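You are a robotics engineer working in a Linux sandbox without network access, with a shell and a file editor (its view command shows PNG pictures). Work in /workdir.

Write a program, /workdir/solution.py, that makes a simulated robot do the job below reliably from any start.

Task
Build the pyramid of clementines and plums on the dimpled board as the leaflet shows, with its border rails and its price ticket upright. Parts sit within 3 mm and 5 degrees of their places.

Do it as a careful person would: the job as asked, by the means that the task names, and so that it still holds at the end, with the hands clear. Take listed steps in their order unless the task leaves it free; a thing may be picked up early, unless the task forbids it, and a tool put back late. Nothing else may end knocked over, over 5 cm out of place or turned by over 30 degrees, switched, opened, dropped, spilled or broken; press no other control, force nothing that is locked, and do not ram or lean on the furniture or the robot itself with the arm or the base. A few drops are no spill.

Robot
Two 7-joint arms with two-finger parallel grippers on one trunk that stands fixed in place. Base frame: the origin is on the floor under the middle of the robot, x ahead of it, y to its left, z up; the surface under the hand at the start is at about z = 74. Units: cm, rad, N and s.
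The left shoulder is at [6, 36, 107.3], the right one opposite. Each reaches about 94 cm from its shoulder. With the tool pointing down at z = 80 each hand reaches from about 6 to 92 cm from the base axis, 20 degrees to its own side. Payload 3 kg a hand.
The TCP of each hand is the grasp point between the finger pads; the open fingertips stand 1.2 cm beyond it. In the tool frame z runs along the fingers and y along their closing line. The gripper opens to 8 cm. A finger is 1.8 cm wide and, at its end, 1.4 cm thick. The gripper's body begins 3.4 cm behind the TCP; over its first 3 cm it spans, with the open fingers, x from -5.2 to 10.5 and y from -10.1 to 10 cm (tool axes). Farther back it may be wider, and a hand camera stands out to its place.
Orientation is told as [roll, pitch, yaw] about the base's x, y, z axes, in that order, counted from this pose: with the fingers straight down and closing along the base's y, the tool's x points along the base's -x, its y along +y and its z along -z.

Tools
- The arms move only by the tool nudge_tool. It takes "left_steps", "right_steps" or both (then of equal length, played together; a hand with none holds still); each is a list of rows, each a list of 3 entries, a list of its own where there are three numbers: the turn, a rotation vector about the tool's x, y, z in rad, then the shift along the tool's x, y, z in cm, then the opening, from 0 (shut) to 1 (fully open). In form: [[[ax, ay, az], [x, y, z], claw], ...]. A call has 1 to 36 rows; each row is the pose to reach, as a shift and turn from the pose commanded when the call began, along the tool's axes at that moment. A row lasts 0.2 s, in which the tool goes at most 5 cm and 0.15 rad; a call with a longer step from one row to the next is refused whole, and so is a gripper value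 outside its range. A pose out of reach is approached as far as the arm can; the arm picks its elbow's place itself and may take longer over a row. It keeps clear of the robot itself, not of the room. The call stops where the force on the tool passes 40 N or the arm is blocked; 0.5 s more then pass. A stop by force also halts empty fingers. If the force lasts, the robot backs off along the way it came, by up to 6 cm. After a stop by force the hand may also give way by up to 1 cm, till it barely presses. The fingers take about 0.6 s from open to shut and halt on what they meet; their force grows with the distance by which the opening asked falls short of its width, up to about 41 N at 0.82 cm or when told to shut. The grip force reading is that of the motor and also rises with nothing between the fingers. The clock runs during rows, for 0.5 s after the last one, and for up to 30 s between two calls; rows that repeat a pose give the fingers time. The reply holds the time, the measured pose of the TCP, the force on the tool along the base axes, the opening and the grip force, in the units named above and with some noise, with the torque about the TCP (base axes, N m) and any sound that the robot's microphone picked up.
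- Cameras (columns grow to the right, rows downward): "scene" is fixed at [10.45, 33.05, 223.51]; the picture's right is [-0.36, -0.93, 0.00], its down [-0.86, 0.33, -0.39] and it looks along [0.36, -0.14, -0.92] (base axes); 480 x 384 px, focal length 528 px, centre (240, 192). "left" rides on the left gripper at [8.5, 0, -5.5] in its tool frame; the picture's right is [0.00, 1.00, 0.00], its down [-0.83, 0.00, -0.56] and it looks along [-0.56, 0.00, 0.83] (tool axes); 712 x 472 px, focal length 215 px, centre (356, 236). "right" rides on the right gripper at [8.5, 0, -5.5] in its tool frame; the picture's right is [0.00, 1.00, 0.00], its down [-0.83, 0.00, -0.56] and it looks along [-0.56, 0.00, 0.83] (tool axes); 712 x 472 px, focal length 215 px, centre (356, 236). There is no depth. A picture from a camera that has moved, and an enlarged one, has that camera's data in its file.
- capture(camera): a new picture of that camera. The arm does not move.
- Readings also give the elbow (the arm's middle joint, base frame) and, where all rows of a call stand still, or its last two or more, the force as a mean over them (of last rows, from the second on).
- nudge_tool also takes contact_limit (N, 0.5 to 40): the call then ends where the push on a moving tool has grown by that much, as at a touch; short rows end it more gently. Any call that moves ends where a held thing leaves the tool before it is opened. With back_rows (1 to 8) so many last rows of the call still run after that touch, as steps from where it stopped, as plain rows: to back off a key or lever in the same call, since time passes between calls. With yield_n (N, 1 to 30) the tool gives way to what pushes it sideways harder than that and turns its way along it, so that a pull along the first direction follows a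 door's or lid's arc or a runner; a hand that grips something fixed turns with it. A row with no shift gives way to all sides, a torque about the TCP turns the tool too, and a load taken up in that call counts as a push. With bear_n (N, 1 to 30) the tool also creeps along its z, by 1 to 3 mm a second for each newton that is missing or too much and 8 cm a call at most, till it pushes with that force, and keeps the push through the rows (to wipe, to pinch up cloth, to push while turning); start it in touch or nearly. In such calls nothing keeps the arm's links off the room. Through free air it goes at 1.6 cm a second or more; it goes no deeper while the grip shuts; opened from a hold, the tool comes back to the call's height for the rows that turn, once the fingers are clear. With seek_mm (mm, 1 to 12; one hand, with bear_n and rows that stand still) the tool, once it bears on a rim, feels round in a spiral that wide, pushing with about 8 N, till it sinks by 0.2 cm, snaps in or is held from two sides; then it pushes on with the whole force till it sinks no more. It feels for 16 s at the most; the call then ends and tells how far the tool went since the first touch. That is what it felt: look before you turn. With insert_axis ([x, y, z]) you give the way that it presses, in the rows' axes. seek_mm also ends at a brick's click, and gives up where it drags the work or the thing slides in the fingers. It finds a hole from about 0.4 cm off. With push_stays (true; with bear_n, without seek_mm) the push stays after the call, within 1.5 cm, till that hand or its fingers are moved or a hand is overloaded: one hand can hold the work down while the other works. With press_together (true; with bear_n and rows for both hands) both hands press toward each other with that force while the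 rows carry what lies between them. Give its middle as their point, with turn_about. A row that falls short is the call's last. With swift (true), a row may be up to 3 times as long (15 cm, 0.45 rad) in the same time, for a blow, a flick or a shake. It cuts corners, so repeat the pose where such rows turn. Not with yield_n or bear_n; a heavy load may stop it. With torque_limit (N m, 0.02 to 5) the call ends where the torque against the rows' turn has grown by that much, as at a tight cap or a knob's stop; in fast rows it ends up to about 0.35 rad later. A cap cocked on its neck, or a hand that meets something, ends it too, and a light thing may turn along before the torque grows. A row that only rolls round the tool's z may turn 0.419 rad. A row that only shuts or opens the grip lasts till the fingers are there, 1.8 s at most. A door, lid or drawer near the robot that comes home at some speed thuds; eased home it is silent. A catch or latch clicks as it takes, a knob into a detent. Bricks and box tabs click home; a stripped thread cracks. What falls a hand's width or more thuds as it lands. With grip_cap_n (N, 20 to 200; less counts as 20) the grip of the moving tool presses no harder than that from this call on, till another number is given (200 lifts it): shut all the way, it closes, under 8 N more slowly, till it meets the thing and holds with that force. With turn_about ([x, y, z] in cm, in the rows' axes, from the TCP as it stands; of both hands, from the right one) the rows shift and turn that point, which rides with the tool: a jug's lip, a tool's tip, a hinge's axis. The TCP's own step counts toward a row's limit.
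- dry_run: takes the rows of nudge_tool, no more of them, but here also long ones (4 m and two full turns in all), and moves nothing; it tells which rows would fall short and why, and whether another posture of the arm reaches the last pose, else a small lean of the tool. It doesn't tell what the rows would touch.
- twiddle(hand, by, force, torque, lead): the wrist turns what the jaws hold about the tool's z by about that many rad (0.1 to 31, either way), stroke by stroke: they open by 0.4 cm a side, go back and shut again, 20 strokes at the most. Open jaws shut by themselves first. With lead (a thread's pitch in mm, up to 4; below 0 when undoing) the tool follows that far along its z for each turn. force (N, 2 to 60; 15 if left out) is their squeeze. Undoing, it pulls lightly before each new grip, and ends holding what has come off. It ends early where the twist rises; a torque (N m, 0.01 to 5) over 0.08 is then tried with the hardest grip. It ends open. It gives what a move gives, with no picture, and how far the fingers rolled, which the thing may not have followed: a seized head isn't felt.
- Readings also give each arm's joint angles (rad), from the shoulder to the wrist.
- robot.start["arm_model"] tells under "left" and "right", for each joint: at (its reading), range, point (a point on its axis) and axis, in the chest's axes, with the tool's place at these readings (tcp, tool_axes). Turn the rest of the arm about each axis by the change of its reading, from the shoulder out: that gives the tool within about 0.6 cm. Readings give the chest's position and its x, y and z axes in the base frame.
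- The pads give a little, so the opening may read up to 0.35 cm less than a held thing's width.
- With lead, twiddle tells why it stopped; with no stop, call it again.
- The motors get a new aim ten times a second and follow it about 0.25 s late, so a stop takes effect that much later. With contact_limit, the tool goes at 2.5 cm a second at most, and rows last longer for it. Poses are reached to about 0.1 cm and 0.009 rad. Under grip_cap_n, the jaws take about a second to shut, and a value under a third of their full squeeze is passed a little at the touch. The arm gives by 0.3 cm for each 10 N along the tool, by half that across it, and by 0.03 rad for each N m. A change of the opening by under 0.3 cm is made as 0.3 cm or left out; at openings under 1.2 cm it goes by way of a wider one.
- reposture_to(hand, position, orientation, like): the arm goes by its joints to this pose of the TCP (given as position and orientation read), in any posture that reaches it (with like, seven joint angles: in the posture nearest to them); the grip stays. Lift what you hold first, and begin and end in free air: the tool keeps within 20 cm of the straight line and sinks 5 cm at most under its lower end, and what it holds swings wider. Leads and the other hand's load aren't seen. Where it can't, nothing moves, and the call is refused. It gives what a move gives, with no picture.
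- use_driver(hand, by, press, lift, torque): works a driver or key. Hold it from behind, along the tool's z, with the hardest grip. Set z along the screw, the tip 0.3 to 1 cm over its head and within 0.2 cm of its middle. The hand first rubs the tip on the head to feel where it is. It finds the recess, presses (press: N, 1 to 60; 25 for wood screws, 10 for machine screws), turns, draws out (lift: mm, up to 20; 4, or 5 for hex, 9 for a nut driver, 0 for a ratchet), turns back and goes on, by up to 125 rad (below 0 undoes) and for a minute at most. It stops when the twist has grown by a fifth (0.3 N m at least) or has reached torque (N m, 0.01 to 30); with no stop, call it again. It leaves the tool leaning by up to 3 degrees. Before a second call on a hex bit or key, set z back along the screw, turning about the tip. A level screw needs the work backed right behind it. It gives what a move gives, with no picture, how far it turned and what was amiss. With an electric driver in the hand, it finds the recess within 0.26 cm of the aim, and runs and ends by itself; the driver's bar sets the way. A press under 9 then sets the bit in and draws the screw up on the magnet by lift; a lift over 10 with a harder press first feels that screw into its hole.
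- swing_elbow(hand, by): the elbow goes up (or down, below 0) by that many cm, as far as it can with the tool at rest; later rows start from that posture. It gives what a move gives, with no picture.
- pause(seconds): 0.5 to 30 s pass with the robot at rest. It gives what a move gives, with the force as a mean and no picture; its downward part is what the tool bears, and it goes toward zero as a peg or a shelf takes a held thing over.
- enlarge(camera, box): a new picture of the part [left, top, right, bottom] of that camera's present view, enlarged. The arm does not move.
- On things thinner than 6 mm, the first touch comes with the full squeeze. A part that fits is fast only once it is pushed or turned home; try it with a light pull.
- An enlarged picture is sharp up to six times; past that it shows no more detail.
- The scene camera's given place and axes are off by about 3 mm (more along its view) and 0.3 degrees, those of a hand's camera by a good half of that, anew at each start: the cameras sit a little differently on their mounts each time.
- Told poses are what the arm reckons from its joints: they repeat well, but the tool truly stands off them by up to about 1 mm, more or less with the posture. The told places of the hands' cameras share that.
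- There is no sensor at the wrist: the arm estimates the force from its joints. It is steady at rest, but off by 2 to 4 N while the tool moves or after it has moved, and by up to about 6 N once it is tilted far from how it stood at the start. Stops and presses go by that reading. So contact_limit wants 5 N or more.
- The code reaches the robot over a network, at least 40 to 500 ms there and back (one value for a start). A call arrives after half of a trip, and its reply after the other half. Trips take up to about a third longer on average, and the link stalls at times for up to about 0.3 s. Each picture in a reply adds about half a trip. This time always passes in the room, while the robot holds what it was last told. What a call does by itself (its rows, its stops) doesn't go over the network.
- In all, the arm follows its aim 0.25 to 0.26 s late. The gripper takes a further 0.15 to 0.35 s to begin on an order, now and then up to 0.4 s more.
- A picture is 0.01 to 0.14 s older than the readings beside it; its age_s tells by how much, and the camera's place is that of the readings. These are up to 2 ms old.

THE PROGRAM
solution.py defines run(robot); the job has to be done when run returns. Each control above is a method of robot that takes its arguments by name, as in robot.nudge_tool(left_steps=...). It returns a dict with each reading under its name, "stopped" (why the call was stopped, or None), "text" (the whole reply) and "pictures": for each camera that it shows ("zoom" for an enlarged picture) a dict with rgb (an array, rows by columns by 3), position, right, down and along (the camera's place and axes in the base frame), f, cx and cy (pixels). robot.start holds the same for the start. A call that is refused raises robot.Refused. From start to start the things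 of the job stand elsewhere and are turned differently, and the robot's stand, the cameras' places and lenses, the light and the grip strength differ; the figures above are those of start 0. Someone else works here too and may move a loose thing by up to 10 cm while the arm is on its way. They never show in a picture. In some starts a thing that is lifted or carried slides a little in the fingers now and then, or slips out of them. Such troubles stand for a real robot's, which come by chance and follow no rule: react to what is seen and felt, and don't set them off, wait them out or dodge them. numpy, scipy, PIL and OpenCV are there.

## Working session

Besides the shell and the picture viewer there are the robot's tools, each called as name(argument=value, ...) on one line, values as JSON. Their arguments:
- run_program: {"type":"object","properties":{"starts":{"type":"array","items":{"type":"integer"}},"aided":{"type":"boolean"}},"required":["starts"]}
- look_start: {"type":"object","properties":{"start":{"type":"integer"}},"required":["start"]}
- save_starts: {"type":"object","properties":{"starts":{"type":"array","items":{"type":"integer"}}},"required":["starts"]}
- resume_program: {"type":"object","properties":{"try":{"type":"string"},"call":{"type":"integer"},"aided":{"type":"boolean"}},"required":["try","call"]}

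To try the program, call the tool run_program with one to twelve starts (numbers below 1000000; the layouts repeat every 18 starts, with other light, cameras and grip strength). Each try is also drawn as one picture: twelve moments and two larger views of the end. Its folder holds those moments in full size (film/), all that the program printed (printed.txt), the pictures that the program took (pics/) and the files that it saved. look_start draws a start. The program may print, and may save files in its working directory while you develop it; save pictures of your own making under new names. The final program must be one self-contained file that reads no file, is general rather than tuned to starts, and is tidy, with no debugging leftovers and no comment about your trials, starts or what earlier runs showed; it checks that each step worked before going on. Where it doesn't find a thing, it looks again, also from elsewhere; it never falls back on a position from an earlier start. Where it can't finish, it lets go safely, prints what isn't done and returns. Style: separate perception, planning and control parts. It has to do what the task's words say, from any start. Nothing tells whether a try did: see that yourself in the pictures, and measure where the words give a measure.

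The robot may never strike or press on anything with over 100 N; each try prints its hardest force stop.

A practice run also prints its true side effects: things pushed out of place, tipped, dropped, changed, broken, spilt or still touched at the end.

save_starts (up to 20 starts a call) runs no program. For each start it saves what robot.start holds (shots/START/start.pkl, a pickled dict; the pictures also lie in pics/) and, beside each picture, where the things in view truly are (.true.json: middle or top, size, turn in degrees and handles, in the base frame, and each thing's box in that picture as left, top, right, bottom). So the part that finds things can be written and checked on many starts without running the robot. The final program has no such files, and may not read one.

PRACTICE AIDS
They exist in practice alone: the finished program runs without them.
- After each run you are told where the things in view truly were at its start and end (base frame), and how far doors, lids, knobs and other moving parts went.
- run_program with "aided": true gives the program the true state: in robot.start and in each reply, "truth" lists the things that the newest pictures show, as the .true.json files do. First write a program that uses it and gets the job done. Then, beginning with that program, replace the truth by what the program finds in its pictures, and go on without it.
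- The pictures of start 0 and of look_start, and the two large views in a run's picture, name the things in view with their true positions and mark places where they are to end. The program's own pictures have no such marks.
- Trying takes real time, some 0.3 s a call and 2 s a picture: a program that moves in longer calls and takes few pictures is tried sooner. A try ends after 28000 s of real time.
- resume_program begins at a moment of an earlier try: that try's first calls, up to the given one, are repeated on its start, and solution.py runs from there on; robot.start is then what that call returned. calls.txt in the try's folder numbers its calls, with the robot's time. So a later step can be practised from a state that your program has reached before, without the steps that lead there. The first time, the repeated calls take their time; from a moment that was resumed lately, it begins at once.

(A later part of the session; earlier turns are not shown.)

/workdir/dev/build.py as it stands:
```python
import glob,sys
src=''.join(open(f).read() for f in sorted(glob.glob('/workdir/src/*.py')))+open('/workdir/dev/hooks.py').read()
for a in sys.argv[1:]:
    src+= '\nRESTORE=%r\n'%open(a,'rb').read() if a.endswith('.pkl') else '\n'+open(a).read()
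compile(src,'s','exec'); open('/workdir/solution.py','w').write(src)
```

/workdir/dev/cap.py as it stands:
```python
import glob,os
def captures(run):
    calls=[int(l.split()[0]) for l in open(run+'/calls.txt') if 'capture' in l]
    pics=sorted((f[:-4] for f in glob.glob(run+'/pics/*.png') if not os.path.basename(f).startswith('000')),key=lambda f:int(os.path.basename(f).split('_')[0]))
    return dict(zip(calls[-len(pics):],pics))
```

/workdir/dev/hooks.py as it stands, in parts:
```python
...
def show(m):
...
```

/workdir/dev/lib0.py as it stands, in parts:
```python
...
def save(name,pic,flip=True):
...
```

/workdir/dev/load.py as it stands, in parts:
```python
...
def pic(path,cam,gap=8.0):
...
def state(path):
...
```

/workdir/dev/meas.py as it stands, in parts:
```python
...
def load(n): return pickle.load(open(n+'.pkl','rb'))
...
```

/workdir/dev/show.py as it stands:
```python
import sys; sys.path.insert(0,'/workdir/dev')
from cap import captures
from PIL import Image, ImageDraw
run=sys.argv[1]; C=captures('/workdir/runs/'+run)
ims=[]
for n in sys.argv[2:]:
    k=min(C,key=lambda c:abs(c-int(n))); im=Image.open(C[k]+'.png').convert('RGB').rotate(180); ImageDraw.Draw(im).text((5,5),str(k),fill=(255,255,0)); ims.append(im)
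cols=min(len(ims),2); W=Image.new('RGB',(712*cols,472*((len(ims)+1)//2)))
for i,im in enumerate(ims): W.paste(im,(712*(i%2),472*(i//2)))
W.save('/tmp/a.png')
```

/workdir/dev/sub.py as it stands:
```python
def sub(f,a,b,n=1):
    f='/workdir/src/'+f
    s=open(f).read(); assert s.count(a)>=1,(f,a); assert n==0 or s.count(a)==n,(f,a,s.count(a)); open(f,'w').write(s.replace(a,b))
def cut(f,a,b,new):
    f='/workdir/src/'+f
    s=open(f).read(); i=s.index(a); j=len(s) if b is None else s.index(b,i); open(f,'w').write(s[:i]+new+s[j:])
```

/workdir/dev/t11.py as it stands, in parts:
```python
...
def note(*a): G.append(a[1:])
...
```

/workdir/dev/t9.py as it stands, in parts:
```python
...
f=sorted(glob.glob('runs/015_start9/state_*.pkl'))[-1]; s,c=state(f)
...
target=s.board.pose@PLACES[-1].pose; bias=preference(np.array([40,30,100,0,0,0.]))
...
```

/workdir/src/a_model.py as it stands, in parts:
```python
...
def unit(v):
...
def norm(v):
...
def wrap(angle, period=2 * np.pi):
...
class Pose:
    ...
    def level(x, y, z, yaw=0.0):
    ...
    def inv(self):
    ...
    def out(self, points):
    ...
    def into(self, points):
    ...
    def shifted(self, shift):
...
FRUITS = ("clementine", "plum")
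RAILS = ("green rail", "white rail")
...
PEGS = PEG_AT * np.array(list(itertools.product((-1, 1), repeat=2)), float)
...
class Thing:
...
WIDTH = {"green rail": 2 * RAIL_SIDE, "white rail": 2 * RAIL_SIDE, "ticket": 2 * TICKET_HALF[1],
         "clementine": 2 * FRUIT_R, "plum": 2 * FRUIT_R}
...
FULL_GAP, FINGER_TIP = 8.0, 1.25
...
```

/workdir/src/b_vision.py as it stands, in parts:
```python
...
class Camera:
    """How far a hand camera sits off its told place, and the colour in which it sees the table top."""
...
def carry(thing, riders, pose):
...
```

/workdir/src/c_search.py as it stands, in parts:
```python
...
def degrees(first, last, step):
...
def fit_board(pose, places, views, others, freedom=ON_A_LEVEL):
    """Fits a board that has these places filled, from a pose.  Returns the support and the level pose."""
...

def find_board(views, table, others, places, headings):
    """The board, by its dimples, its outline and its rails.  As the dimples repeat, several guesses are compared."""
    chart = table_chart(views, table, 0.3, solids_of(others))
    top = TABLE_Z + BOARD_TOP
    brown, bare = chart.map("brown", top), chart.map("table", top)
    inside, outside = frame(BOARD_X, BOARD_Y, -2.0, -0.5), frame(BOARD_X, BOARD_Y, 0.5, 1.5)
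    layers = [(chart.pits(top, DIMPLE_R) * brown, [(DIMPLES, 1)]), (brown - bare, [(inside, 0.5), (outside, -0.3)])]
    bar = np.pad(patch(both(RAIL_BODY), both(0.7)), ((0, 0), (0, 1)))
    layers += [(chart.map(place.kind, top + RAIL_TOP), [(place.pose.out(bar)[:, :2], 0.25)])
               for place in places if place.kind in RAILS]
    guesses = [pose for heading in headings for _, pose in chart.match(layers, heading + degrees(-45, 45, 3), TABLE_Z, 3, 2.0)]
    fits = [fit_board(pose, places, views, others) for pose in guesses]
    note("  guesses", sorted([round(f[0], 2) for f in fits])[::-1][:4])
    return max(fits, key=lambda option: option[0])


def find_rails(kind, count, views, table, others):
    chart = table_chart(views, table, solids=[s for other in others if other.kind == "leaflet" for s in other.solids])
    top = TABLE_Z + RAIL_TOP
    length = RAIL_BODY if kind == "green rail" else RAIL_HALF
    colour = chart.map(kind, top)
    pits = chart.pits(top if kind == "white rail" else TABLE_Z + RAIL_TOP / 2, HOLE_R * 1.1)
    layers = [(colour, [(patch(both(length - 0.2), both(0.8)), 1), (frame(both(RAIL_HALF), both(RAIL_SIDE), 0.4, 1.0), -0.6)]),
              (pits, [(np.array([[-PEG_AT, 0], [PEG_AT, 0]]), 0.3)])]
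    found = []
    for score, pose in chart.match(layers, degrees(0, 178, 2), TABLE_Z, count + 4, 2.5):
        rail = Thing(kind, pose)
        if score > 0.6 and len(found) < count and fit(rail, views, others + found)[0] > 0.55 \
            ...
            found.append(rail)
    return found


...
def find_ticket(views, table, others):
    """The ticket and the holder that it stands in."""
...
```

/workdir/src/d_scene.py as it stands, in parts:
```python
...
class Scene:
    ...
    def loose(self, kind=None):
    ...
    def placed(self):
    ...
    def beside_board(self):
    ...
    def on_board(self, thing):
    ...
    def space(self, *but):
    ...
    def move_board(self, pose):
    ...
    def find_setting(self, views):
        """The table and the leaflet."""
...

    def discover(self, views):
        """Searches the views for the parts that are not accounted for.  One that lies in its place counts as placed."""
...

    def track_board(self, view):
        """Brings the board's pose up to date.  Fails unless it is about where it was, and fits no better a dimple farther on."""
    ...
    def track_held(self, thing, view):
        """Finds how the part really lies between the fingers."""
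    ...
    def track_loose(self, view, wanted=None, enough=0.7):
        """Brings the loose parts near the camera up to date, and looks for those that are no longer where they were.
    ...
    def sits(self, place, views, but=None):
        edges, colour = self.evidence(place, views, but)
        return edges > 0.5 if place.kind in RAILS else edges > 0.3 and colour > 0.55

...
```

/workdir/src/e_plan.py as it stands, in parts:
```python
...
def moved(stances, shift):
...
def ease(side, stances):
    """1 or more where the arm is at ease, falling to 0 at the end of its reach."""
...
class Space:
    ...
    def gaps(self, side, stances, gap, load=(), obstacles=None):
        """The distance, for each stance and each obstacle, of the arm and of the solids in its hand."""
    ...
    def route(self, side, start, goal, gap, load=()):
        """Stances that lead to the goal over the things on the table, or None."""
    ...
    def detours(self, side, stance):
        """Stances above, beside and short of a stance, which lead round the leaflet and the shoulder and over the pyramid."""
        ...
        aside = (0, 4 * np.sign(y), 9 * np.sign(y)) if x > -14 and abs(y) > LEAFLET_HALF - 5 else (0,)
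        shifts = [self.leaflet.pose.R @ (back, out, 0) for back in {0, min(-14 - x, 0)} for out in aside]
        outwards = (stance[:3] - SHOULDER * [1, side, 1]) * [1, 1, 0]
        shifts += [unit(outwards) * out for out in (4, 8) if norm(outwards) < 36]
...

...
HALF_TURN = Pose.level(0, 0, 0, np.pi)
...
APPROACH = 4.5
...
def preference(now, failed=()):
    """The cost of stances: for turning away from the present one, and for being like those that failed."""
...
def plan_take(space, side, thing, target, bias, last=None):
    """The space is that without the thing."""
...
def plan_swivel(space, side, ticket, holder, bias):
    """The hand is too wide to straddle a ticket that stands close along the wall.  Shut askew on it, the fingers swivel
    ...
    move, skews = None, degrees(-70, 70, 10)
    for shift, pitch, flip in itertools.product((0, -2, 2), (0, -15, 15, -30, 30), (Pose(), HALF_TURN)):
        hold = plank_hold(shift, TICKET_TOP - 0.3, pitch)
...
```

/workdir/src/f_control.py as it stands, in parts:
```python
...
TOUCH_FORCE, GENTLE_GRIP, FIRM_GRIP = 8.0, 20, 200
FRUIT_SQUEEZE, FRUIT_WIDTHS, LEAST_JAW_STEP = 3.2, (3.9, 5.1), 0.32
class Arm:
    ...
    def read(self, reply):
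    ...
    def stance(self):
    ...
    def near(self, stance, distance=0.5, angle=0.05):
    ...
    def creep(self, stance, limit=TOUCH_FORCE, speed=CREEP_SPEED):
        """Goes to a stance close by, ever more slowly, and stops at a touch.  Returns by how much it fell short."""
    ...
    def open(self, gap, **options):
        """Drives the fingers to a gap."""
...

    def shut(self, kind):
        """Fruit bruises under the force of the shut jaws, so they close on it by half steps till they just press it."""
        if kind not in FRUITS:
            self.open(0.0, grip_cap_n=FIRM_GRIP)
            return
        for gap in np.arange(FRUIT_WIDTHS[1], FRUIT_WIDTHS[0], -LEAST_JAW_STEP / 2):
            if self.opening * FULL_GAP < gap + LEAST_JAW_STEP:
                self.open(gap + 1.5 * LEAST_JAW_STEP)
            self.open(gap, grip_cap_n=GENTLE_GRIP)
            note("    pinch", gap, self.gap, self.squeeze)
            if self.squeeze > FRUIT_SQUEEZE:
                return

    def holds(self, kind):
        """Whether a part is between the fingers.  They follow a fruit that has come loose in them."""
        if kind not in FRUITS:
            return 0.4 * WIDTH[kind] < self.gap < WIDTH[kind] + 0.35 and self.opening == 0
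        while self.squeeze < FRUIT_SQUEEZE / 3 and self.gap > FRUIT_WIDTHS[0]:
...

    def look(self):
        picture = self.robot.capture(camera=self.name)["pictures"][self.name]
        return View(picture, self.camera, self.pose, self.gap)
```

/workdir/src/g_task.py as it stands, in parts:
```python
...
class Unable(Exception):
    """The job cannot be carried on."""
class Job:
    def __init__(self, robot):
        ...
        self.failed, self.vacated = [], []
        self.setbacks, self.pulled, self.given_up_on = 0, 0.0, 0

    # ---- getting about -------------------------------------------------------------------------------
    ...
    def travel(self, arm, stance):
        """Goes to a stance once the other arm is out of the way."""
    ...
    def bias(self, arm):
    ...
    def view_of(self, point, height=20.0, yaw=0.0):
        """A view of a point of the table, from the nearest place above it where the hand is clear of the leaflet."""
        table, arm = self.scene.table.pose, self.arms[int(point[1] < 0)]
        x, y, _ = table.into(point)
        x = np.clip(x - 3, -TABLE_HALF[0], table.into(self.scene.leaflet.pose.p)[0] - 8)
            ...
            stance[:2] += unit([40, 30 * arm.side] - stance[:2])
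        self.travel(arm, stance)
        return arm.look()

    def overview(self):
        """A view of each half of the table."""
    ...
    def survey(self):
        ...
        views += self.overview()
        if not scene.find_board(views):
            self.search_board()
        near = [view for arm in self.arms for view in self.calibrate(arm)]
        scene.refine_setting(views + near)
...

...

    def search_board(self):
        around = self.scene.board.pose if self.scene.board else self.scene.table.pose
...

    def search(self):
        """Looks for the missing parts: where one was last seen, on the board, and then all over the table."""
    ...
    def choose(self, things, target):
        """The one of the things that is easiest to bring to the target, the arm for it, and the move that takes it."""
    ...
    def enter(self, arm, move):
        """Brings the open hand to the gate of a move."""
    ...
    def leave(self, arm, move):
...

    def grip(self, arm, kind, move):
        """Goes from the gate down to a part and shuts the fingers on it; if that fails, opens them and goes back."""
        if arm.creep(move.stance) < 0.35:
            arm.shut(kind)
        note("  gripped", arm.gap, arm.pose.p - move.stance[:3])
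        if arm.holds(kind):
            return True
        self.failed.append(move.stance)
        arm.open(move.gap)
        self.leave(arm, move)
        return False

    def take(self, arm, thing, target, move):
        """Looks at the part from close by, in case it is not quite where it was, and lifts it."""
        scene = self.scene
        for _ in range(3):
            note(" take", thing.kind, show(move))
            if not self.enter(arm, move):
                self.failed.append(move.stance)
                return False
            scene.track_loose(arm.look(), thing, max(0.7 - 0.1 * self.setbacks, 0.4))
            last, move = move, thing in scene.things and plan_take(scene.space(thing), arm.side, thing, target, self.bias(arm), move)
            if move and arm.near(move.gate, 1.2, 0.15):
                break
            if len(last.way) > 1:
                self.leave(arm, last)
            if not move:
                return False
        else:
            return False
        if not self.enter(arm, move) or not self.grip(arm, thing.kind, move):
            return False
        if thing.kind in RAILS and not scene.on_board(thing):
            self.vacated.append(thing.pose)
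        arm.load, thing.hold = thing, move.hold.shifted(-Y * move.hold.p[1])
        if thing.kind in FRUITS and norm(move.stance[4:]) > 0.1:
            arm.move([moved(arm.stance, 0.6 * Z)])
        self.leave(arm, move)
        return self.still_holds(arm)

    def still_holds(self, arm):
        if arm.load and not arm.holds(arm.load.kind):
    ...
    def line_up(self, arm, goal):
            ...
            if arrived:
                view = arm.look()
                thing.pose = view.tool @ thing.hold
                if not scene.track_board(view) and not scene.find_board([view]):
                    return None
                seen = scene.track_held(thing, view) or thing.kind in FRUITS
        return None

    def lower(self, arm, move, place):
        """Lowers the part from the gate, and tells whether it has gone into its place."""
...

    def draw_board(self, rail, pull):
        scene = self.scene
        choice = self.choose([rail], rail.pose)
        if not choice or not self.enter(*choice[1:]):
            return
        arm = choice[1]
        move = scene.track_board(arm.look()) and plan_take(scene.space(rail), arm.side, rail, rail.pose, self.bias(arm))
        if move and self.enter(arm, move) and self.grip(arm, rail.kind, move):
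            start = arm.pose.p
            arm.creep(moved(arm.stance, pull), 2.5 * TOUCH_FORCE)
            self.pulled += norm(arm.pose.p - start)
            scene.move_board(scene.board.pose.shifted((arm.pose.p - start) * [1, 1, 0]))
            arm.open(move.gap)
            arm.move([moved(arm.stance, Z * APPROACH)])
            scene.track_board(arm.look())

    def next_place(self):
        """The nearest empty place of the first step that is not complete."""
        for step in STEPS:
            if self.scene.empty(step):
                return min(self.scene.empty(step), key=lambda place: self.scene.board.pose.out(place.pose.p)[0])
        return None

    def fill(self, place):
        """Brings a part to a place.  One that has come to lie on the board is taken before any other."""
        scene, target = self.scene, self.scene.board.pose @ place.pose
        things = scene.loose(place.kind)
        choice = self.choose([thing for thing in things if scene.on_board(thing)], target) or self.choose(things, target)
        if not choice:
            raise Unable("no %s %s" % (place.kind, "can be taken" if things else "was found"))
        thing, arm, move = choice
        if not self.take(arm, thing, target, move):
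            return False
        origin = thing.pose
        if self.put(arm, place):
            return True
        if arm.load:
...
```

View /tmp/a.png

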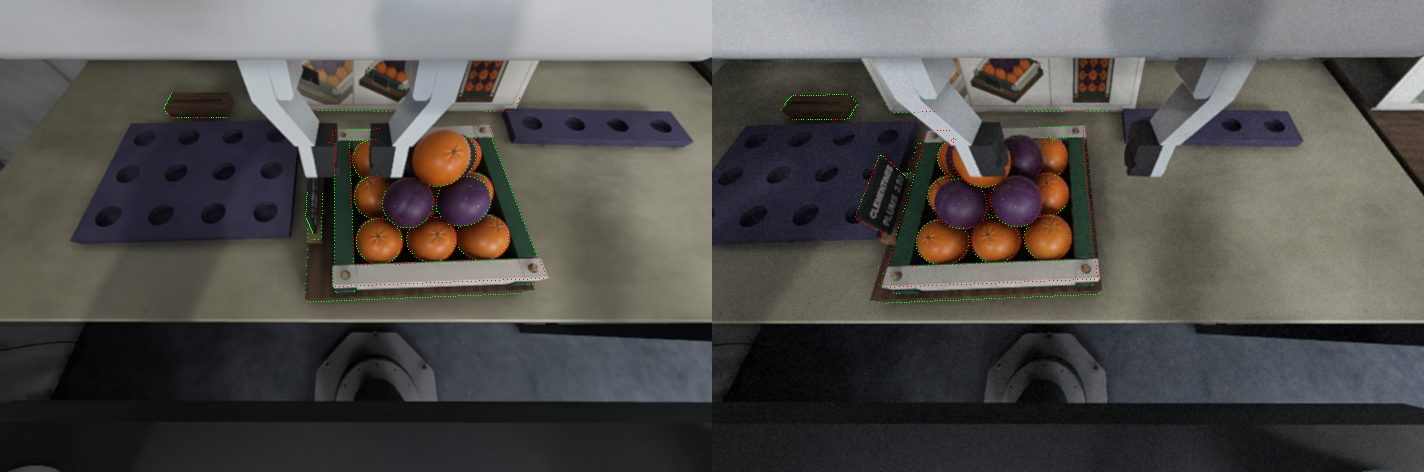

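```bash
cd /workdir && cat > /tmp/e1.py <<'E'
exec(open('/workdir/dev/sub.py').read())
cut('c_search.py','    fits = [fit_board(pose, places, views, others) for pose in guesses]','def find_rails(','''    fits = [fit_board(pose, places, views, others) for pose in guesses]
    note("  guesses", sorted([round(f[0], 2) for f in fits])[::-1][:4])
    best = max(fits, key=lambda option: option[0])[1]
    fits = [fit_board(best.shifted([x, y, 0]), places, views, others) for x, y in ((0, 0), *(0.35 * unit(PEGS)))]
    return max(fits, key=lambda option: option[0])


''')
cut('d_scene.py','    def find_board(','    def discover(','''    def locate_board(self, views):
        """The support and the pose of the best fit of the board.  One that was seen before has not turned round."""
        headings = [self.board.pose.yaw] if self.board else degrees(0, 270, 90)
        return find_board(views, self.table, self.beside_board(), [thing.place for thing in self.placed()], headings)

    def find_board(self, view):
        support, pose = self.locate_board([view])
        note("  find board", support, pose.p, np.degrees(pose.yaw))
        if support < (0.55 if self.placed() else 0.75):
            return False
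        if not self.board:
            self.board = Thing("board", pose)
            self.things.append(self.board)
        self.move_board(pose)
        return True

''')
sub('d_scene.py','''        return edges > 0.5 if place.kind in RAILS else edges > 0.3 and colour > 0.55''',
'''        return edges > 0.5 and place.kind not in FRUITS or edges > 0.3 and colour > 0.55 and place.kind not in RAILS''')

# ---- task
sub('g_task.py','''        table, arm = self.scene.table.pose, self.arms[int(point[1] < 0)]
''','''        table, arm = self.scene.table.pose, next((arm for arm in self.arms if arm.load), self.arms[int(point[1] < 0)])
''')
sub('g_task.py','''        self.travel(arm, stance)
        return arm.look()
''','''        self.travel(arm, stance)
        self.still_holds(arm)
        return arm.look()
''')
sub('g_task.py','''        if not scene.find_board(views):
            self.search_board()
''','''        self.search_board(scene.locate_board(views)[1].p)
''')
cut('g_task.py','    def search_board(','    def search(self)','''    def search_board(self, around=None):
        """Looks for the board from high enough to see all of it; it may have been moved."""
        around = self.scene.board.pose.p if around is None else around
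        for x, y, height in ((0, 0, 22), (-4, 12, 20), (-4, -12, 20), (-6, 0, 28), (0, 30, 26), (0, -30, 26)):
            if self.scene.find_board(self.view_of(around + [x, y, 0], height)):
                return
        raise Unable("the board was not found")

''')
sub('f_control.py','''    def look(self):
        picture =''','''    def look(self):
        if self.load:
            self.load.pose = self.pose @ self.load.hold
        picture =''')
cut('g_task.py','    def grip(self','    def still_holds(','''    def grip(self, arm, kind, move):
        """Goes from the gate down to a part and shuts the fingers on it; if that fails, opens them and goes back."""
        if arm.creep(move.stance) < 0.35 and arm.shut(kind):
            note("  gripped", arm.gap, arm.pose.p - move.stance[:3])
            return True
        note("  grip failed", arm.gap, arm.pose.p - move.stance[:3])
        self.failed.append(move.stance)
        arm.open(move.gap)
        self.leave(arm, move)
        return False

    def finds(self, arm, thing):
        """Brings the thing's pose up to date from the hand's view, and tells whether it is still about there."""
        if thing.place:
            return self.scene.track_board(arm.look())
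        self.scene.track_loose(arm.look(), thing, max(0.7 - 0.1 * self.setbacks, 0.4))
        return thing in self.scene.things

    def seize(self, arm, thing, move, replan):
        """Looks at the thing from close by, in case it is not quite where it was, and grips it.  replan gives a new
        move from the last one.  Returns the move that has gripped it."""
        for _ in range(3):
            note(" seize", thing.kind, show(move))
            if not self.enter(arm, move):
                self.failed.append(move.stance)
                return None
            last, move = move, self.finds(arm, thing) and replan(move)
            if move and arm.near(move.gate, 1.2, 0.15):
                return move if self.enter(arm, move) and self.grip(arm, thing.kind, move) else None
            if len(last.way) > 1:
                self.leave(arm, last)
            if not move:
                break
        return None

    def take(self, arm, thing, target, move):
        """Lifts a part that is to go to the target."""
        scene = self.scene
        move = self.seize(arm, thing, move, lambda last: plan_take(scene.space(thing), arm.side, thing, target, self.bias(arm), last))
        if not move:
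            return False
        if thing.kind in RAILS and not scene.on_board(thing):
            self.vacated.append(thing.pose)
        arm.load, thing.hold = thing, move.hold.shifted(-Y * move.hold.p[1])
        if thing.kind in FRUITS and norm(move.stance[4:]) > 0.1:
            arm.move([moved(arm.stance, 0.6 * Z)])
        self.leave(arm, move)
        return self.still_holds(arm)

    def drag(self, arm, move, end):
        """Draws what the fingers have gripped over the table, lets go and rises.  Returns the hand's motion."""
        start = arm.pose
        arm.creep(end, 2.5 * TOUCH_FORCE)
        motion = arm.pose @ start.inv()
        arm.open(min(move.gap, arm.gap + 2.0))
        arm.move([moved(arm.stance, Z * APPROACH)])
        return motion

''')
cut('g_task.py','    def draw_board(','    def next_place(','''    def draw_board(self, rail, pull):
        scene = self.scene
        choice = self.choose([rail], rail.pose)
        if not choice:
            return
        _, arm, move = choice
        move = self.seize(arm, rail, move, lambda _: plan_take(scene.space(rail), arm.side, rail, rail.pose, self.bias(arm)))
        if move:
            shift = (self.drag(arm, move, moved(arm.stance, pull)).out(rail.pose.p) - rail.pose.p) * [1, 1, 0]
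            self.pulled += norm(shift)
            scene.move_board(scene.board.pose.shifted(shift))
        if not scene.track_board(arm.look()):
            self.search_board()

    def swivel(self, ticket):
        """Gets the ticket's holder a little way off the wall.  Tells whether there was a way to try that."""
        scene = self.scene
        holder = next(thing for thing in scene.things if thing.kind == "holder")

        def plan(arm):
            return plan_swivel(scene.space(ticket, holder), arm.side, ticket, holder, self.bias(arm))

        arm = self.arms[int(ticket.pose.p[1] < 0)]
        move = plan(arm)
        if not move:
            return False
        move = self.seize(arm, ticket, move, lambda _: plan(arm))
        if move:
            self.swivelled = True
            self.drag(arm, move, move.end)
            end = arm.pose @ move.hold
            carry(ticket, [holder], Pose.level(*end.p[:2], ticket.pose.p[2], ticket.pose.yaw + wrap(end.yaw - ticket.pose.yaw, np.pi)))
            self.finds(arm, ticket)
        return True

''')
sub('g_task.py','''                view = arm.look()
                thing.pose = view.tool @ thing.hold
                if not scene.track_board(view) and not scene.find_board([view]):
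                    return None
                seen = scene.track_held(thing, view) or thing.kind in FRUITS
''','''                view = arm.look()
                seen = scene.track_held(thing, view) or thing.kind in FRUITS
                if not scene.track_board(view):
                    seen = False
                    self.search_board()
                    if not arm.load:
                        return None
''')
sub('g_task.py','''        if not choice:
            raise Unable("no %s %s" % (place.kind, "can be taken" if things else "was found"))
        thing, arm, move = choice
''','''        if place.kind == "ticket" and things and not self.swivelled and (not choice or choice[2].cost > 6) and self.swivel(things[0]):
            return False
        if not choice:
            raise Unable("no %s %s" % (place.kind, "can be taken" if things else "was found"))
        thing, arm, move = choice
''')
sub('g_task.py','''        self.setbacks, self.pulled, self.given_up_on = 0, 0.0, 0
''','''        self.setbacks, self.pulled, self.swivelled, self.given_up_on = 0, 0.0, False, 0
''')
cut('f_control.py','    def shut(self','    def holds(','''    def shut(self, kind):
        """Closes the fingers and tells whether they have met the part.  Fruit bruises under the force of the shut jaws,
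        so they close on it by half steps till they just press it."""
        if kind not in FRUITS:
            self.open(0.0, grip_cap_n=FIRM_GRIP)
            return self.holds(kind)
        for gap in np.arange(FRUIT_WIDTHS[1], FRUIT_WIDTHS[0], -LEAST_JAW_STEP / 2):
            if self.opening * FULL_GAP < gap + LEAST_JAW_STEP:
                self.open(gap + 1.5 * LEAST_JAW_STEP)
            self.open(gap, grip_cap_n=GENTLE_GRIP)
            note("    pinch", gap, self.gap, self.squeeze)
            if self.squeeze > FRUIT_SQUEEZE:
                return True
        return False

''')
sub('f_control.py','''< WIDTH[kind] + 0.35 and self.opening == 0''','''< WIDTH[kind] + 0.35''')
E
python3 /tmp/e1.py && python3 dev/build.py runs/015_start9/state_329.pkl && tail -12 runs/015_start9/log.txt | cut -c1-200; cat dev/t9.py
```

```text
[299 609]   gripped 4.56 [ 0.03 -0.05 -0.05]
[302 617]  put [-2.8  2.8  7.4] [54.48 10.17 82.69] yaw 40 lean [0. 0.] gap 5.7 hold [0.   0.   0.64] cost 1.05
[306 627]   board 0.74 [ 0.03 -0.01  0.02] -0.22
[311 635]   board 0.76 [0.   0.01 0.01] 0.02
[311 635] == placed 17 setbacks 0 missing 0
[311 635]  take clementine [60.91 63.02 76.66] yaw 59 lean [0. 0.] gap 7.2 hold [0.  0.  0.5] cost 0.33
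[320 658]   gripped 4.64 [ 0.07 -0.06  0.02]
[321 659]  put [ 0.    0.   10.45] [51.47  7.56 85.03] yaw -4 lean [0. 0.] gap 5.7 hold [0.  0.  0.5] cost 0.44
[324 667]   board 0.82 [-0.05 -0.15 -0.03] 0.43
[329 674]   board 0.83 [ 0.02 -0.01 -0.01] -0.06
[329 674] == placed 18 setbacks 0 missing 0
Not finished: no ticket can be taken.  Still to be placed: ticket.
exec(open('/workdir/dev/load.py').read())
import time
f=sorted(glob.glob('runs/015_start9/state_*.pkl'))[-1]; s,c=state(f)
T=s.loose('ticket')[0]; L=s.leaflet.pose; H=[t for t in s.things if t.kind=='holder'][0]
target=s.board.pose@PLACES[-1].pose; bias=preference(np.array([40,30,100,0,0,0.]))
for x,y,yaw in ((9.14,28.76,68.2),(9,30,90),(9,30,110),(10,40,80),(7,28,90),(5.5,30,90),(9,28,45)):
    T.pose=L@Pose.level(x,y,.6,np.radians(yaw)); H.pose=T.pose.shifted(-.6*Z)
    m=plan_take(s.space(T),1,T,target,bias); t0=time.time()
    w=plan_swivel(s.space(T,H),1,T,H,bias); dt=time.time()-t0
    print((x,y,yaw),'direct',m and round(m.cost,1),'swivel',w and (round(w.cost,1),w.stance[:3],np.degrees(w.stance[3:]).round(),w.end[:3],np.degrees(w.end[3:]).round(),w.hold.p),round(dt,1))
    if w:
        T.pose=stance_pose(w.end)@w.hold; H.pose=T.pose.shifted(-.6*Z)
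        m=plan_take(s.space(T),1,T,target,bias); print('     after',L.into(T.pose.p),np.degrees(T.pose.yaw-L.yaw).round(),m and (round(m.cost,1),m.hold.p,np.degrees(m.stance[3:]).round()))
```

resume_program(try="015_start9", call=329)

```text
start 9: the program ran to its end; ended at 691 s after 3 calls; force stops 0; side effects: none; picture: runs/017_start9/film.png
truly, at the start (base frame, cm): dimpled display board middle [53.6, 8.0, 76.7], turned -94.0 degrees; green border rail middle [41.2, -20.3, 75.4], turned -80.0 degrees; green border rail middle [47.9, -19.8, 75.4], turned -90.0 degrees; white border rail middle [52.9, -16.9, 75.4], turned -93.0 degrees; white border rail middle [57.4, -18.0, 75.4], turned -90.0 degrees; clementine middle [47.4, 49.1, 77.1], turned -157.0 degrees; clementine middle [78.9, 52.9, 76.4], turned 58.0 degrees; clementine middle [48.2, 35.5, 77.1], turned 98.0 degrees; clementine middle [48.5, 28.6, 77.1], turned 16.0 degrees; clementine middle [54.1, 49.4, 77.1], turned -67.0 degrees; clementine middle [60.8, 62.6, 76.4], turned 112.0 degrees; clementine middle [54.9, 35.8, 77.1], turned 60.0 degrees; clementine middle [39.0, 25.9, 76.4], turned 10.0 degrees; clementine middle [43.2, 59.5, 76.4], turned -75.0 degrees; clementine middle [39.2, 43.4, 76.4], turned 35.0 degrees; plum middle [65.3, -9.9, 77.1], turned 145.0 degrees
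truly, at the end (base frame, cm): dimpled display board middle [50.1, 7.7, 76.7], turned -94.0 degrees; green border rail middle [42.0, 8.3, 77.6], turned -94.0 degrees; green border rail middle [60.7, 6.9, 77.6], turned -94.0 degrees; white border rail middle [50.7, -1.7, 77.6], turned -4.0 degrees; white border rail middle [52.1, 17.0, 77.6], turned -4.0 degrees; clementine middle [46.1, 13.8, 78.3], turned -70.0 degrees; clementine middle [56.6, 1.6, 78.3], turned 108.0 degrees; clementine middle [51.8, 13.3, 78.3], turned 65.0 degrees; clementine middle [50.9, 2.1, 78.4], turned -21.0 degrees; clementine middle [51.4, 7.7, 78.3], turned -74.0 degrees; clementine middle [51.3, 7.8, 84.2], turned 44.0 degrees; clementine middle [57.0, 7.2, 78.3], turned 116.0 degrees; clementine middle [45.7, 8.1, 78.3], turned 7.0 degrees; clementine middle [57.4, 13.0, 78.3], turned -79.0 degrees; clementine middle [45.3, 2.5, 78.3], turned -2.0 degrees; plum middle [48.4, 5.1, 81.3], turned -176.0 degrees
[329 0] no route [51.21  7.67 89.54 -0.07 -0.    0.  ] [78.46 39.51 83.8   0.32 -0.   -0. 
[329 0] no route [51.21  7.67 89.54 -0.07 -0.    0.  ] [78.46 39.51 83.8   0.32 -0.   -0. 
[329 0] no route [51.21  7.67 89.54 -0.07 -0.    0.  ] [78.46 39.51 83.8   0.32 -0.   -0. 
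Not finished: no ticket can be taken.  Still to be placed: ticket.
SUMMARY 332 calls 691 s
```

```bash
cd /workdir && cat runs/017_start9/log.txt | cut -c1-200; cat > /tmp/t.py <<'E'
exec(open('/workdir/dev/load.py').read())
s,c=state('runs/015_start9/state_329.pkl')
T=s.loose('ticket')[0]; L=s.leaflet.pose; H=[t for t in s.things if t.kind=='holder'][0]
print('leaflet',L.p,np.degrees(L.yaw),'table',s.table.pose.p,'wall in leaflet',L.into(s.table.pose.out((24.5,0,0))),'ticket',L.into(T.pose.p),np.degrees(T.pose.yaw-L.yaw))
now=np.array([51.21,7.67,89.54,-0.07,0,0]); bias=preference(now)
w=plan_swivel(s.space(T,H),1,T,H,bias); print(w.stance,w.gate,L.into(w.gate[:3]),w.cost)
sp=s.space()
for st in (w.stance,w.gate,*sp.detours(1,w.gate)):
    g=sp.gaps(1,st[None],5.7)[0]; print(L.into(st[:3]),g[[1]],g[6:8],g.min().round(2),ease(1,st[None]))
E
python3 /tmp/t.py; python3 dev/show.py 015_start9 8 10
```

```text
[329 0] == placed 18 setbacks 0 missing 0
[329 0]  seize ticket [78.46 39.51 79.3 ] yaw 18 lean [-0. -0.] gap 6.5 hold [0.  0.  4.7] cost 10.34
[329 0] no route [51.21  7.67 89.54 -0.07 -0.    0.  ] [78.46 39.51 83.8   0.32 -0.   -0.  ]
[329 0] == placed 18 setbacks 1 missing 0
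[329 0]  seize ticket [78.46 39.51 79.3 ] yaw 18 lean [-0. -0.] gap 6.5 hold [0.  0.  4.7] cost 11.84
[329 0] no route [51.21  7.67 89.54 -0.07 -0.    0.  ] [78.46 39.51 83.8   0.32 -0.   -0.  ]
[329 0] == placed 18 setbacks 2 missing 0
[329 0]  seize ticket [78.46 39.51 79.3 ] yaw 18 lean [-0. -0.] gap 6.5 hold [0.  0.  4.7] cost 13.34
[329 0] no route [51.21  7.67 89.54 -0.07 -0.    0.  ] [78.46 39.51 83.8   0.32 -0.   -0.  ]
[329 0] == placed 18 setbacks 3 missing 0
[329 0]  seize ticket [78.46 39.51 79.3 ] yaw 18 lean [-0. -0.] gap 6.5 hold [0.  0.  4.7] cost 14.84
[329 0] no route [51.21  7.67 89.54 -0.07 -0.    0.  ] [78.46 39.51 83.8   0.32 -0.   -0.  ]
[329 0] == placed 18 setbacks 4 missing 0
Not finished: no ticket can be taken.  Still to be placed: ticket.
leaflet [69.37 10.73 74.  ] 0.11320549438555849 table [59.86 10.77 74.  ] wall in leaflet [14.99  0.06  0.  ] ticket [ 9.14 28.76  0.6 ] 68.23659423498036
[78.46 39.51 79.3   0.32 -0.   -0.  ] [78.46 39.51 83.8   0.32 -0.   -0.  ] [ 9.14 28.76  9.8 ] 10.339447434141828
[ 9.14 28.76  5.3 ] [0.25] [2.39 4.  ] 0.25 [3.42]
[ 9.14 28.76  9.8 ] [0.25] [0.92 4.  ] 0.25 [3.6]
[ 9.15 28.76 13.3 ] [0.25] [-0.17  4.  ] -0.17 [3.62]
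[ 9.15 28.76 16.8 ] [0.25] [-0.77  4.  ] -0.77 [3.56]
[ 9.15 28.76 21.8 ] [0.25] [-1.39  4.  ] -1.39 [3.3]
[ 9.14 32.76  9.8 ] [0.25] [2.5 4. ] 0.25 [3.45]
[ 9.15 32.76 13.3 ] [0.25] [1.67 4.  ] 0.25 [3.48]
[ 9.15 32.76 16.8 ] [0.25] [1.43 4.  ] 0.25 [3.41]
[ 9.15 32.76 21.8 ] [0.25] [1.43 4.  ] 0.25 [3.15]
[ 9.14 37.76  9.8 ] [0.25] [4. 4.] 0.25 [3.11]
[ 9.15 37.76 13.3 ] [0.25] [4. 4.] 0.25 [3.14]
[ 9.15 37.76 16.8 ] [0.25] [4. 4.] 0.25 [3.07]
[ 9.15 37.76 21.8 ] [0.25] [4. 4.] 0.25 [2.82]
[-14.    28.76   9.8 ] [4.] [4. 4.] 4.0 [5.39]
[-14.    28.76  13.3 ] [4.] [4. 4.] 4.0 [5.39]
[-14.    28.76  16.8 ] [4.] [4. 4.] 4.0 [5.39]
[-14.    28.76  21.8 ] [4.] [4. 4.] 4.0 [5.39]
[-14.    32.76   9.8 ] [4.] [4. 4.] 4.0 [5.66]
[-14.    32.76  13.3 ] [4.] [4. 4.] 4.0 [5.66]
[-14.    32.76  16.8 ] [4.] [4. 4.] 4.0 [5.66]
[-14.    32.76  21.8 ] [4.] [4. 4.] 4.0 [5.66]
[-14.    37.76   9.8 ] [4.] [4. 4.] 4.0 [5.98]
[-14.    37.76  13.3 ] [4.] [4. 4.] 4.0 [5.98]
[-14.    37.76  16.8 ] [4.] [4. 4.] 4.0 [5.98]
[-14.    37.76  21.8 ] [4.] [4. 4.] 4.0 [5.98]
[ 9.15 28.76 15.8 ] [0.25] [-0.79  4.  ] -0.79 [3.59]
```

View /workdir/runs/017_start9/film.png

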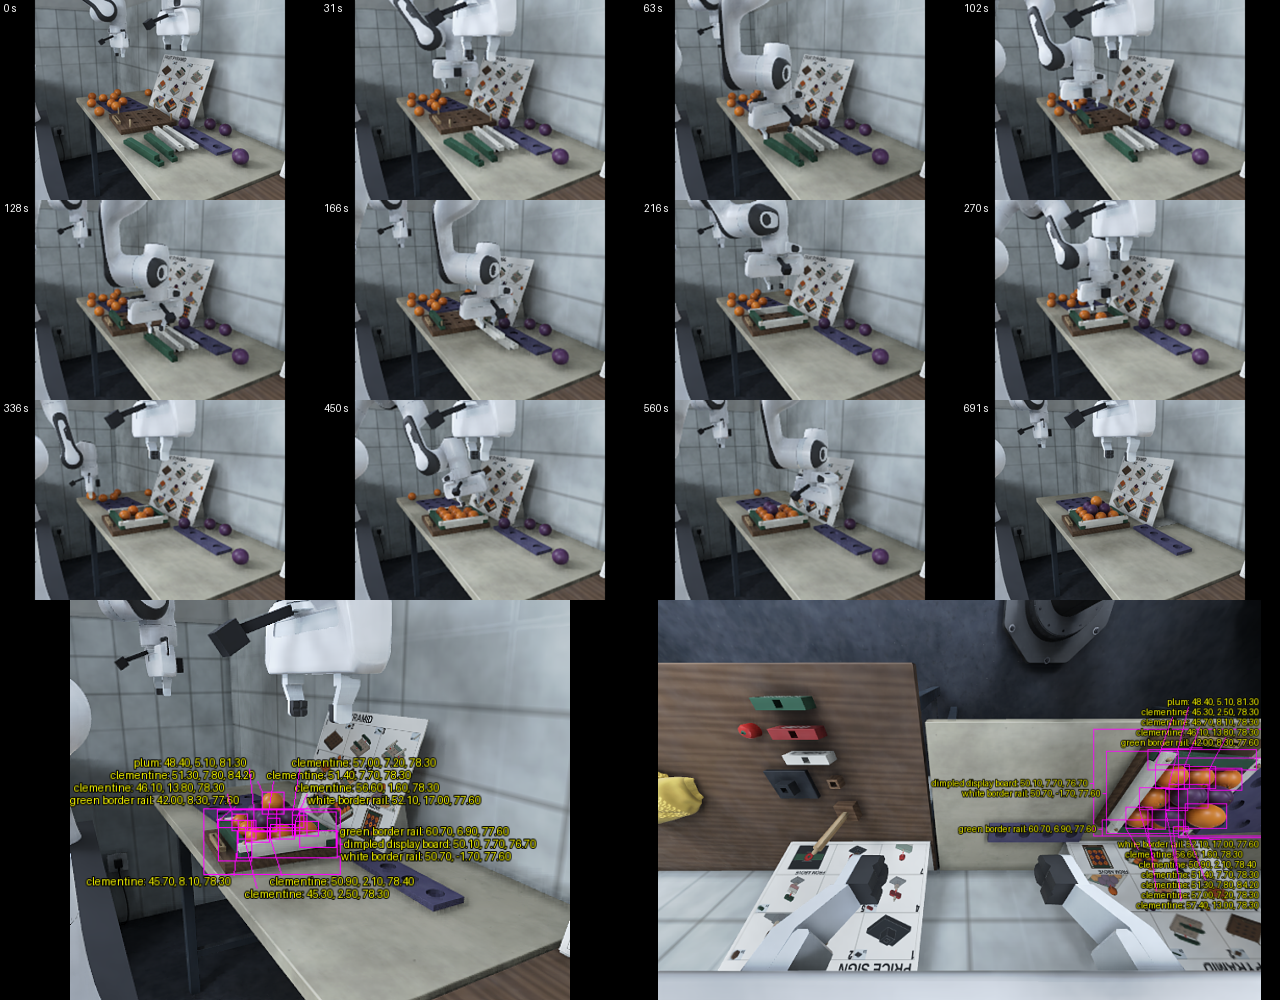

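```bash
cd /workdir && cat > /tmp/e1.py <<'E'
exec(open('/workdir/dev/sub.py').read())
sub('e_plan.py','''        shifts = [self.leaflet.pose.R @ (back, out, 0) for back in {0, min(-14 - x, 0)} for out in aside]
''','''        shifts = [self.leaflet.pose.R @ (back, out, 0) for out in aside for back in {-0.25 * abs(out), min(-14 - x, 0)}]
''')
sub('e_plan.py','''(0, -15, 15, -30, 30), (Pose(), HALF_TURN))''','''(0, -7, 7, -15, 15, -30, 30), (Pose(), HALF_TURN))''')
E
python3 /tmp/e1.py; cat >> /tmp/t.py <<'E'
print(sp.route(1,now,w.gate,5.7))
E
python3 /tmp/t.py | (head -4; tail -4); python3 - <<'E'
import json,glob,numpy as np
for i in range(18):
    T={}
    for c in ['scene','left','right']:
        for t in json.load(open(f'/workdir/shots/{i}/pics/000_{c}.true.json'))['things']: T[t['name']]=t
    if i==0: print(list(T))
    print(i,[(k,t['centre'],t.get('turn',t.get('yaw'))) for k,t in T.items() if 'ticket' in k or 'leaf' in k or 'holder' in k])
E
```

```text
leaflet [69.37 10.73 74.  ] 0.11320549438555849 table [59.86 10.77 74.  ] wall in leaflet [14.99  0.06  0.  ] ticket [ 9.14 28.76  0.6 ] 68.23659423498036
[78.46 39.51 79.3   0.32 -0.   -0.  ] [78.46 39.51 83.8   0.32 -0.   -0.  ] [ 9.14 28.76  9.8 ] 10.339447434141828
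[ 9.14 28.76  5.3 ] [0.25] [2.39 4.  ] 0.25 [3.42]
[ 9.14 28.76  9.8 ] [0.25] [0.92 4.  ] 0.25 [3.6]
['dimpled display board', 'green border rail', 'white border rail', 'clementine', 'plum']
0 []
1 []
2 []
3 []
4 []
5 []
6 []
7 []
8 []
9 []
10 []
11 []
12 []
13 []
14 []
15 []
16 []
17 []
```

```bash
cd /workdir && python3 /tmp/t.py | tail -4; cat > dev/t12.py <<'E'
exec(open('/workdir/dev/load.py').read())
def note(*a): pass
for i in range(18):
    vs=[pic(f'/workdir/shots/{i}/pics/000_{c}',Camera()) for c in ('left','right')]
    s=Scene()
    if not s.find_setting(vs): print(i,'no setting'); continue
    f=find_ticket(vs,s.table,s.things); L=s.leaflet.pose
    print(i,'wall',L.into(s.table.pose.out((24.5,0,0)))[0].round(1),f and (L.into(f[0].pose.p)[:2],np.degrees(wrap(f[0].pose.yaw-L.yaw,np.pi)).round()))
E
python3 dev/t12.py
```

```text
[ 9.15 28.76 15.8 ] [0.25] [-0.79  4.  ] -0.79 [3.59]
[[55.32 39.46 90.8   0.32 -0.   -0.  ]
 [76.19 48.51 83.8   0.32 -0.   -0.  ]
 [78.46 39.51 83.8   0.32 -0.   -0.  ]]
0 wall 15.2 (array([ 1.24, 28.54]), np.float64(74.0))
1 wall 16.4 None
2 no setting
3 wall 14.9 (array([-1.  , 33.56]), np.float64(-88.0))
4 wall 15.4 (array([ 1.58, 35.23]), np.float64(-75.0))
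5 wall 15.1 (array([ 0.06, 32.09]), np.float64(89.0))
6 wall 15.0 (array([-1.  , 28.27]), np.float64(77.0))
7 wall 23.4 (array([ 1.55, 31.49]), np.float64(-80.0))
8 wall 14.6 (array([-0.66, 34.1 ]), np.float64(87.0))
9 no setting
10 no setting
11 no setting
12 wall 15.3 (array([ 0.53, 37.8 ]), np.float64(75.0))
13 wall 15.0 (array([ 0. , 35.8]), np.float64(-82.0))
14 no setting
15 no setting
16 no setting
17 no setting
```

```bash
cd /workdir && cat > /tmp/t2.py <<'E'
exec(open('/workdir/dev/load.py').read())
for r in (0,3,5,9,12,17):
    fs=sorted(glob.glob(f'runs/015_start{r}/state_*.pkl'))
    for f in (fs[0],fs[-2]):
        s,c=state(f); L=s.leaflet.pose
        for T in s.things:
            if T.kind=='holder': print(r,L.into(T.pose.p),np.degrees(T.pose.yaw-L.yaw).round(),L.into(s.table.pose.out((24.5,0,0)))[0].round(1))
E
python3 /tmp/t2.py; python3 dev/build.py runs/015_start9/state_329.pkl; python3 dev/show.py 015_start9 2 7
```

```text
0 [ 1.15 28.45  0.  ] 74.0 15.1
0 [ 1.15 28.45  0.  ] 74.0 15.1
3 [-1.17 33.73 -0.  ] 93.0 15.1
3 [-1.17 33.73 -0.  ] 93.0 15.1
5 [ 0.06 32.22  0.  ] 89.0 15.1
5 [ 0.06 32.22  0.  ] 89.0 15.1
9 [ 9.14 28.76 -0.  ] 68.0 15.0
9 [ 9.14 28.76 -0.  ] 68.0 15.0
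12 [ 0.58 37.86  0.  ] 74.0 15.1
12 [ 0.58 37.86  0.  ] 74.0 15.1
17 [ 0.63 33.02  0.  ] 89.0 15.1
17 [ 0.63 33.02  0.  ] 89.0 15.1
```

View /tmp/a.png

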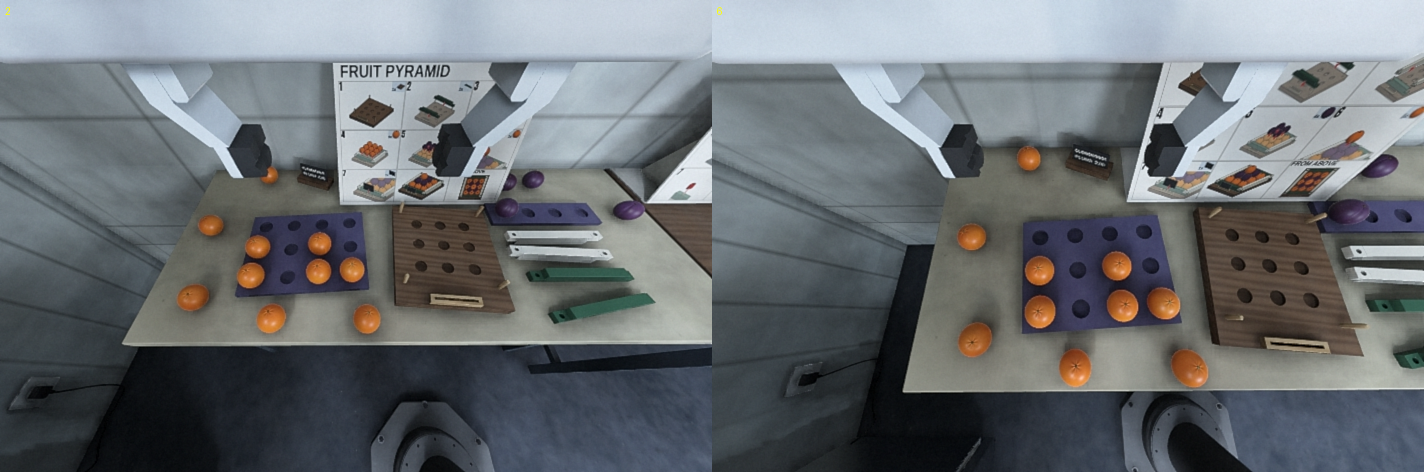

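resume_program(try="015_start9", call=329)

```text
start 9: the program ran to its end; ended at 760 s after 35 calls; force stops 0; side effects: none; picture: runs/018_start9/film.png
truly, at the start (base frame, cm): dimpled display board middle [53.6, 8.0, 76.7], turned -94.0 degrees; green border rail middle [41.2, -20.3, 75.4], turned -80.0 degrees; green border rail middle [47.9, -19.8, 75.4], turned -90.0 degrees; white border rail middle [52.9, -16.9, 75.4], turned -93.0 degrees; white border rail middle [57.4, -18.0, 75.4], turned -90.0 degrees; clementine middle [47.4, 49.1, 77.1], turned -157.0 degrees; clementine middle [78.9, 52.9, 76.4], turned 58.0 degrees; clementine middle [48.2, 35.5, 77.1], turned 98.0 degrees; clementine middle [48.5, 28.6, 77.1], turned 16.0 degrees; clementine middle [54.1, 49.4, 77.1], turned -67.0 degrees; clementine middle [60.8, 62.6, 76.4], turned 112.0 degrees; clementine middle [54.9, 35.8, 77.1], turned 60.0 degrees; clementine middle [39.0, 25.9, 76.4], turned 10.0 degrees; clementine middle [43.2, 59.5, 76.4], turned -75.0 degrees; clementine middle [39.2, 43.4, 76.4], turned 35.0 degrees; plum middle [65.3, -9.9, 77.1], turned 145.0 degrees
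truly, at the end (base frame, cm): dimpled display board middle [50.1, 7.7, 76.7], turned -94.0 degrees; green border rail middle [42.0, 8.3, 77.6], turned -94.0 degrees; green border rail middle [60.7, 6.9, 77.6], turned -94.0 degrees; white border rail middle [50.7, -1.7, 77.6], turned -4.0 degrees; white border rail middle [52.1, 17.0, 77.6], turned -4.0 degrees; clementine middle [46.1, 13.8, 78.3], turned -70.0 degrees; clementine middle [56.6, 1.6, 78.3], turned 108.0 degrees; clementine middle [51.8, 13.3, 78.3], turned 65.0 degrees; clementine middle [50.9, 2.1, 78.4], turned -21.0 degrees; clementine middle [51.4, 7.7, 78.3], turned -74.0 degrees; clementine middle [51.3, 7.8, 84.2], turned 44.0 degrees; clementine middle [57.0, 7.2, 78.3], turned 116.0 degrees; clementine middle [45.7, 8.1, 78.3], turned 8.0 degrees; clementine middle [57.4, 13.0, 78.3], turned -79.0 degrees; clementine middle [45.3, 2.5, 78.3], turned -2.0 degrees; plum middle [48.4, 5.1, 81.3], turned -176.0 degrees
The pyramid is built.
SUMMARY 364 calls 760 s
```

```bash
cd /workdir && cat runs/018_start9/log.txt | cut -c1-200; ls runs/018_start9/pics | tail -12
```

```text
[329 0] == placed 18 setbacks 0 missing 0
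[329 0]  seize ticket [78.46 39.51 79.3 ] yaw 18 lean [-0. -0.] gap 6.5 hold [0.  0.  4.7] cost 10.34
[334 690]   loose ticket 0.61 True [-0.14  0.02 -0.  ]
[336 696]   gripped 0.34 [0.01 0.04 0.08]
[340 704]   loose ticket 0.71 True [0.3  0.24 0.  ]
[340 704] == placed 18 setbacks 1 missing 0
[340 704]  seize ticket [74.13 38.89 79.3 ] yaw 46 lean [ 0. -0.] gap 2.3 hold [-1.2  0.   4.7] cost 2.69
[342 706]   loose ticket 0.68 True [-0.    0.01 -0.  ]
[344 711]   gripped 0.34 [-0.01  0.09 -0.05]
[345 713]  put [  0.  -12.8   2.4] [38.64  9.73 81.04] yaw -94 lean [0. 0.] gap 1.4 hold [-1.2  0.   4.7] cost 0.89
[350 727]   held 1.0 [-0.15  0.   -0.  ] [-0.15  0.15  0.02]
[353 732]   held 1.0 [-0.23 -0.03  0.18] [ 0.06  0.7  -0.15]
[353 732]   seated [-0.24  0.05  0.24] 0.86
[356 735]   sits ticket 0.84 0.6 0.02 0.17
[356 735] == placed 19 setbacks 0 missing 0
[361 750]   board 0.84 [-0.    0.03 -0.02] -0.04
[361 750]   sits clementine 1.0 0.87 0.36 0.0
[361 750]   sits clementine 0.88 0.87 0.25 0.0
[361 750]   sits white rail 0.93 0.95 0.19 0.28
[361 750]   sits ticket 0.55 0.83 0.05 0.75
The pyramid is built.
389_left.json
389_left.png
398_left.json
398_left.png
401_left.json
401_left.png
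404_left.json
404_left.png
406_left.json
406_left.png
410_right.json
410_right.png
```

```bash
cd /workdir && python3 - <<'E'
import glob
from PIL import Image
fs=sorted(glob.glob('runs/018_start9/pics/*.png'))[-9:]; print(fs)
ims=[Image.open(f).convert('RGB').rotate(180) for f in (fs[0],fs[1],fs[-3],fs[-2])]
W=Image.new('RGB',(1424,944))
for i,im in enumerate(ims): W.paste(im,(712*(i%2),472*(i//2)))
W.save('/tmp/a.png')
E
```

```text
['runs/018_start9/pics/376_left.png', 'runs/018_start9/pics/381_left.png', 'runs/018_start9/pics/387_left.png', 'runs/018_start9/pics/389_left.png', 'runs/018_start9/pics/398_left.png', 'runs/018_start9/pics/401_left.png', 'runs/018_start9/pics/404_left.png', 'runs/018_start9/pics/406_left.png', 'runs/018_start9/pics/410_right.png']
```

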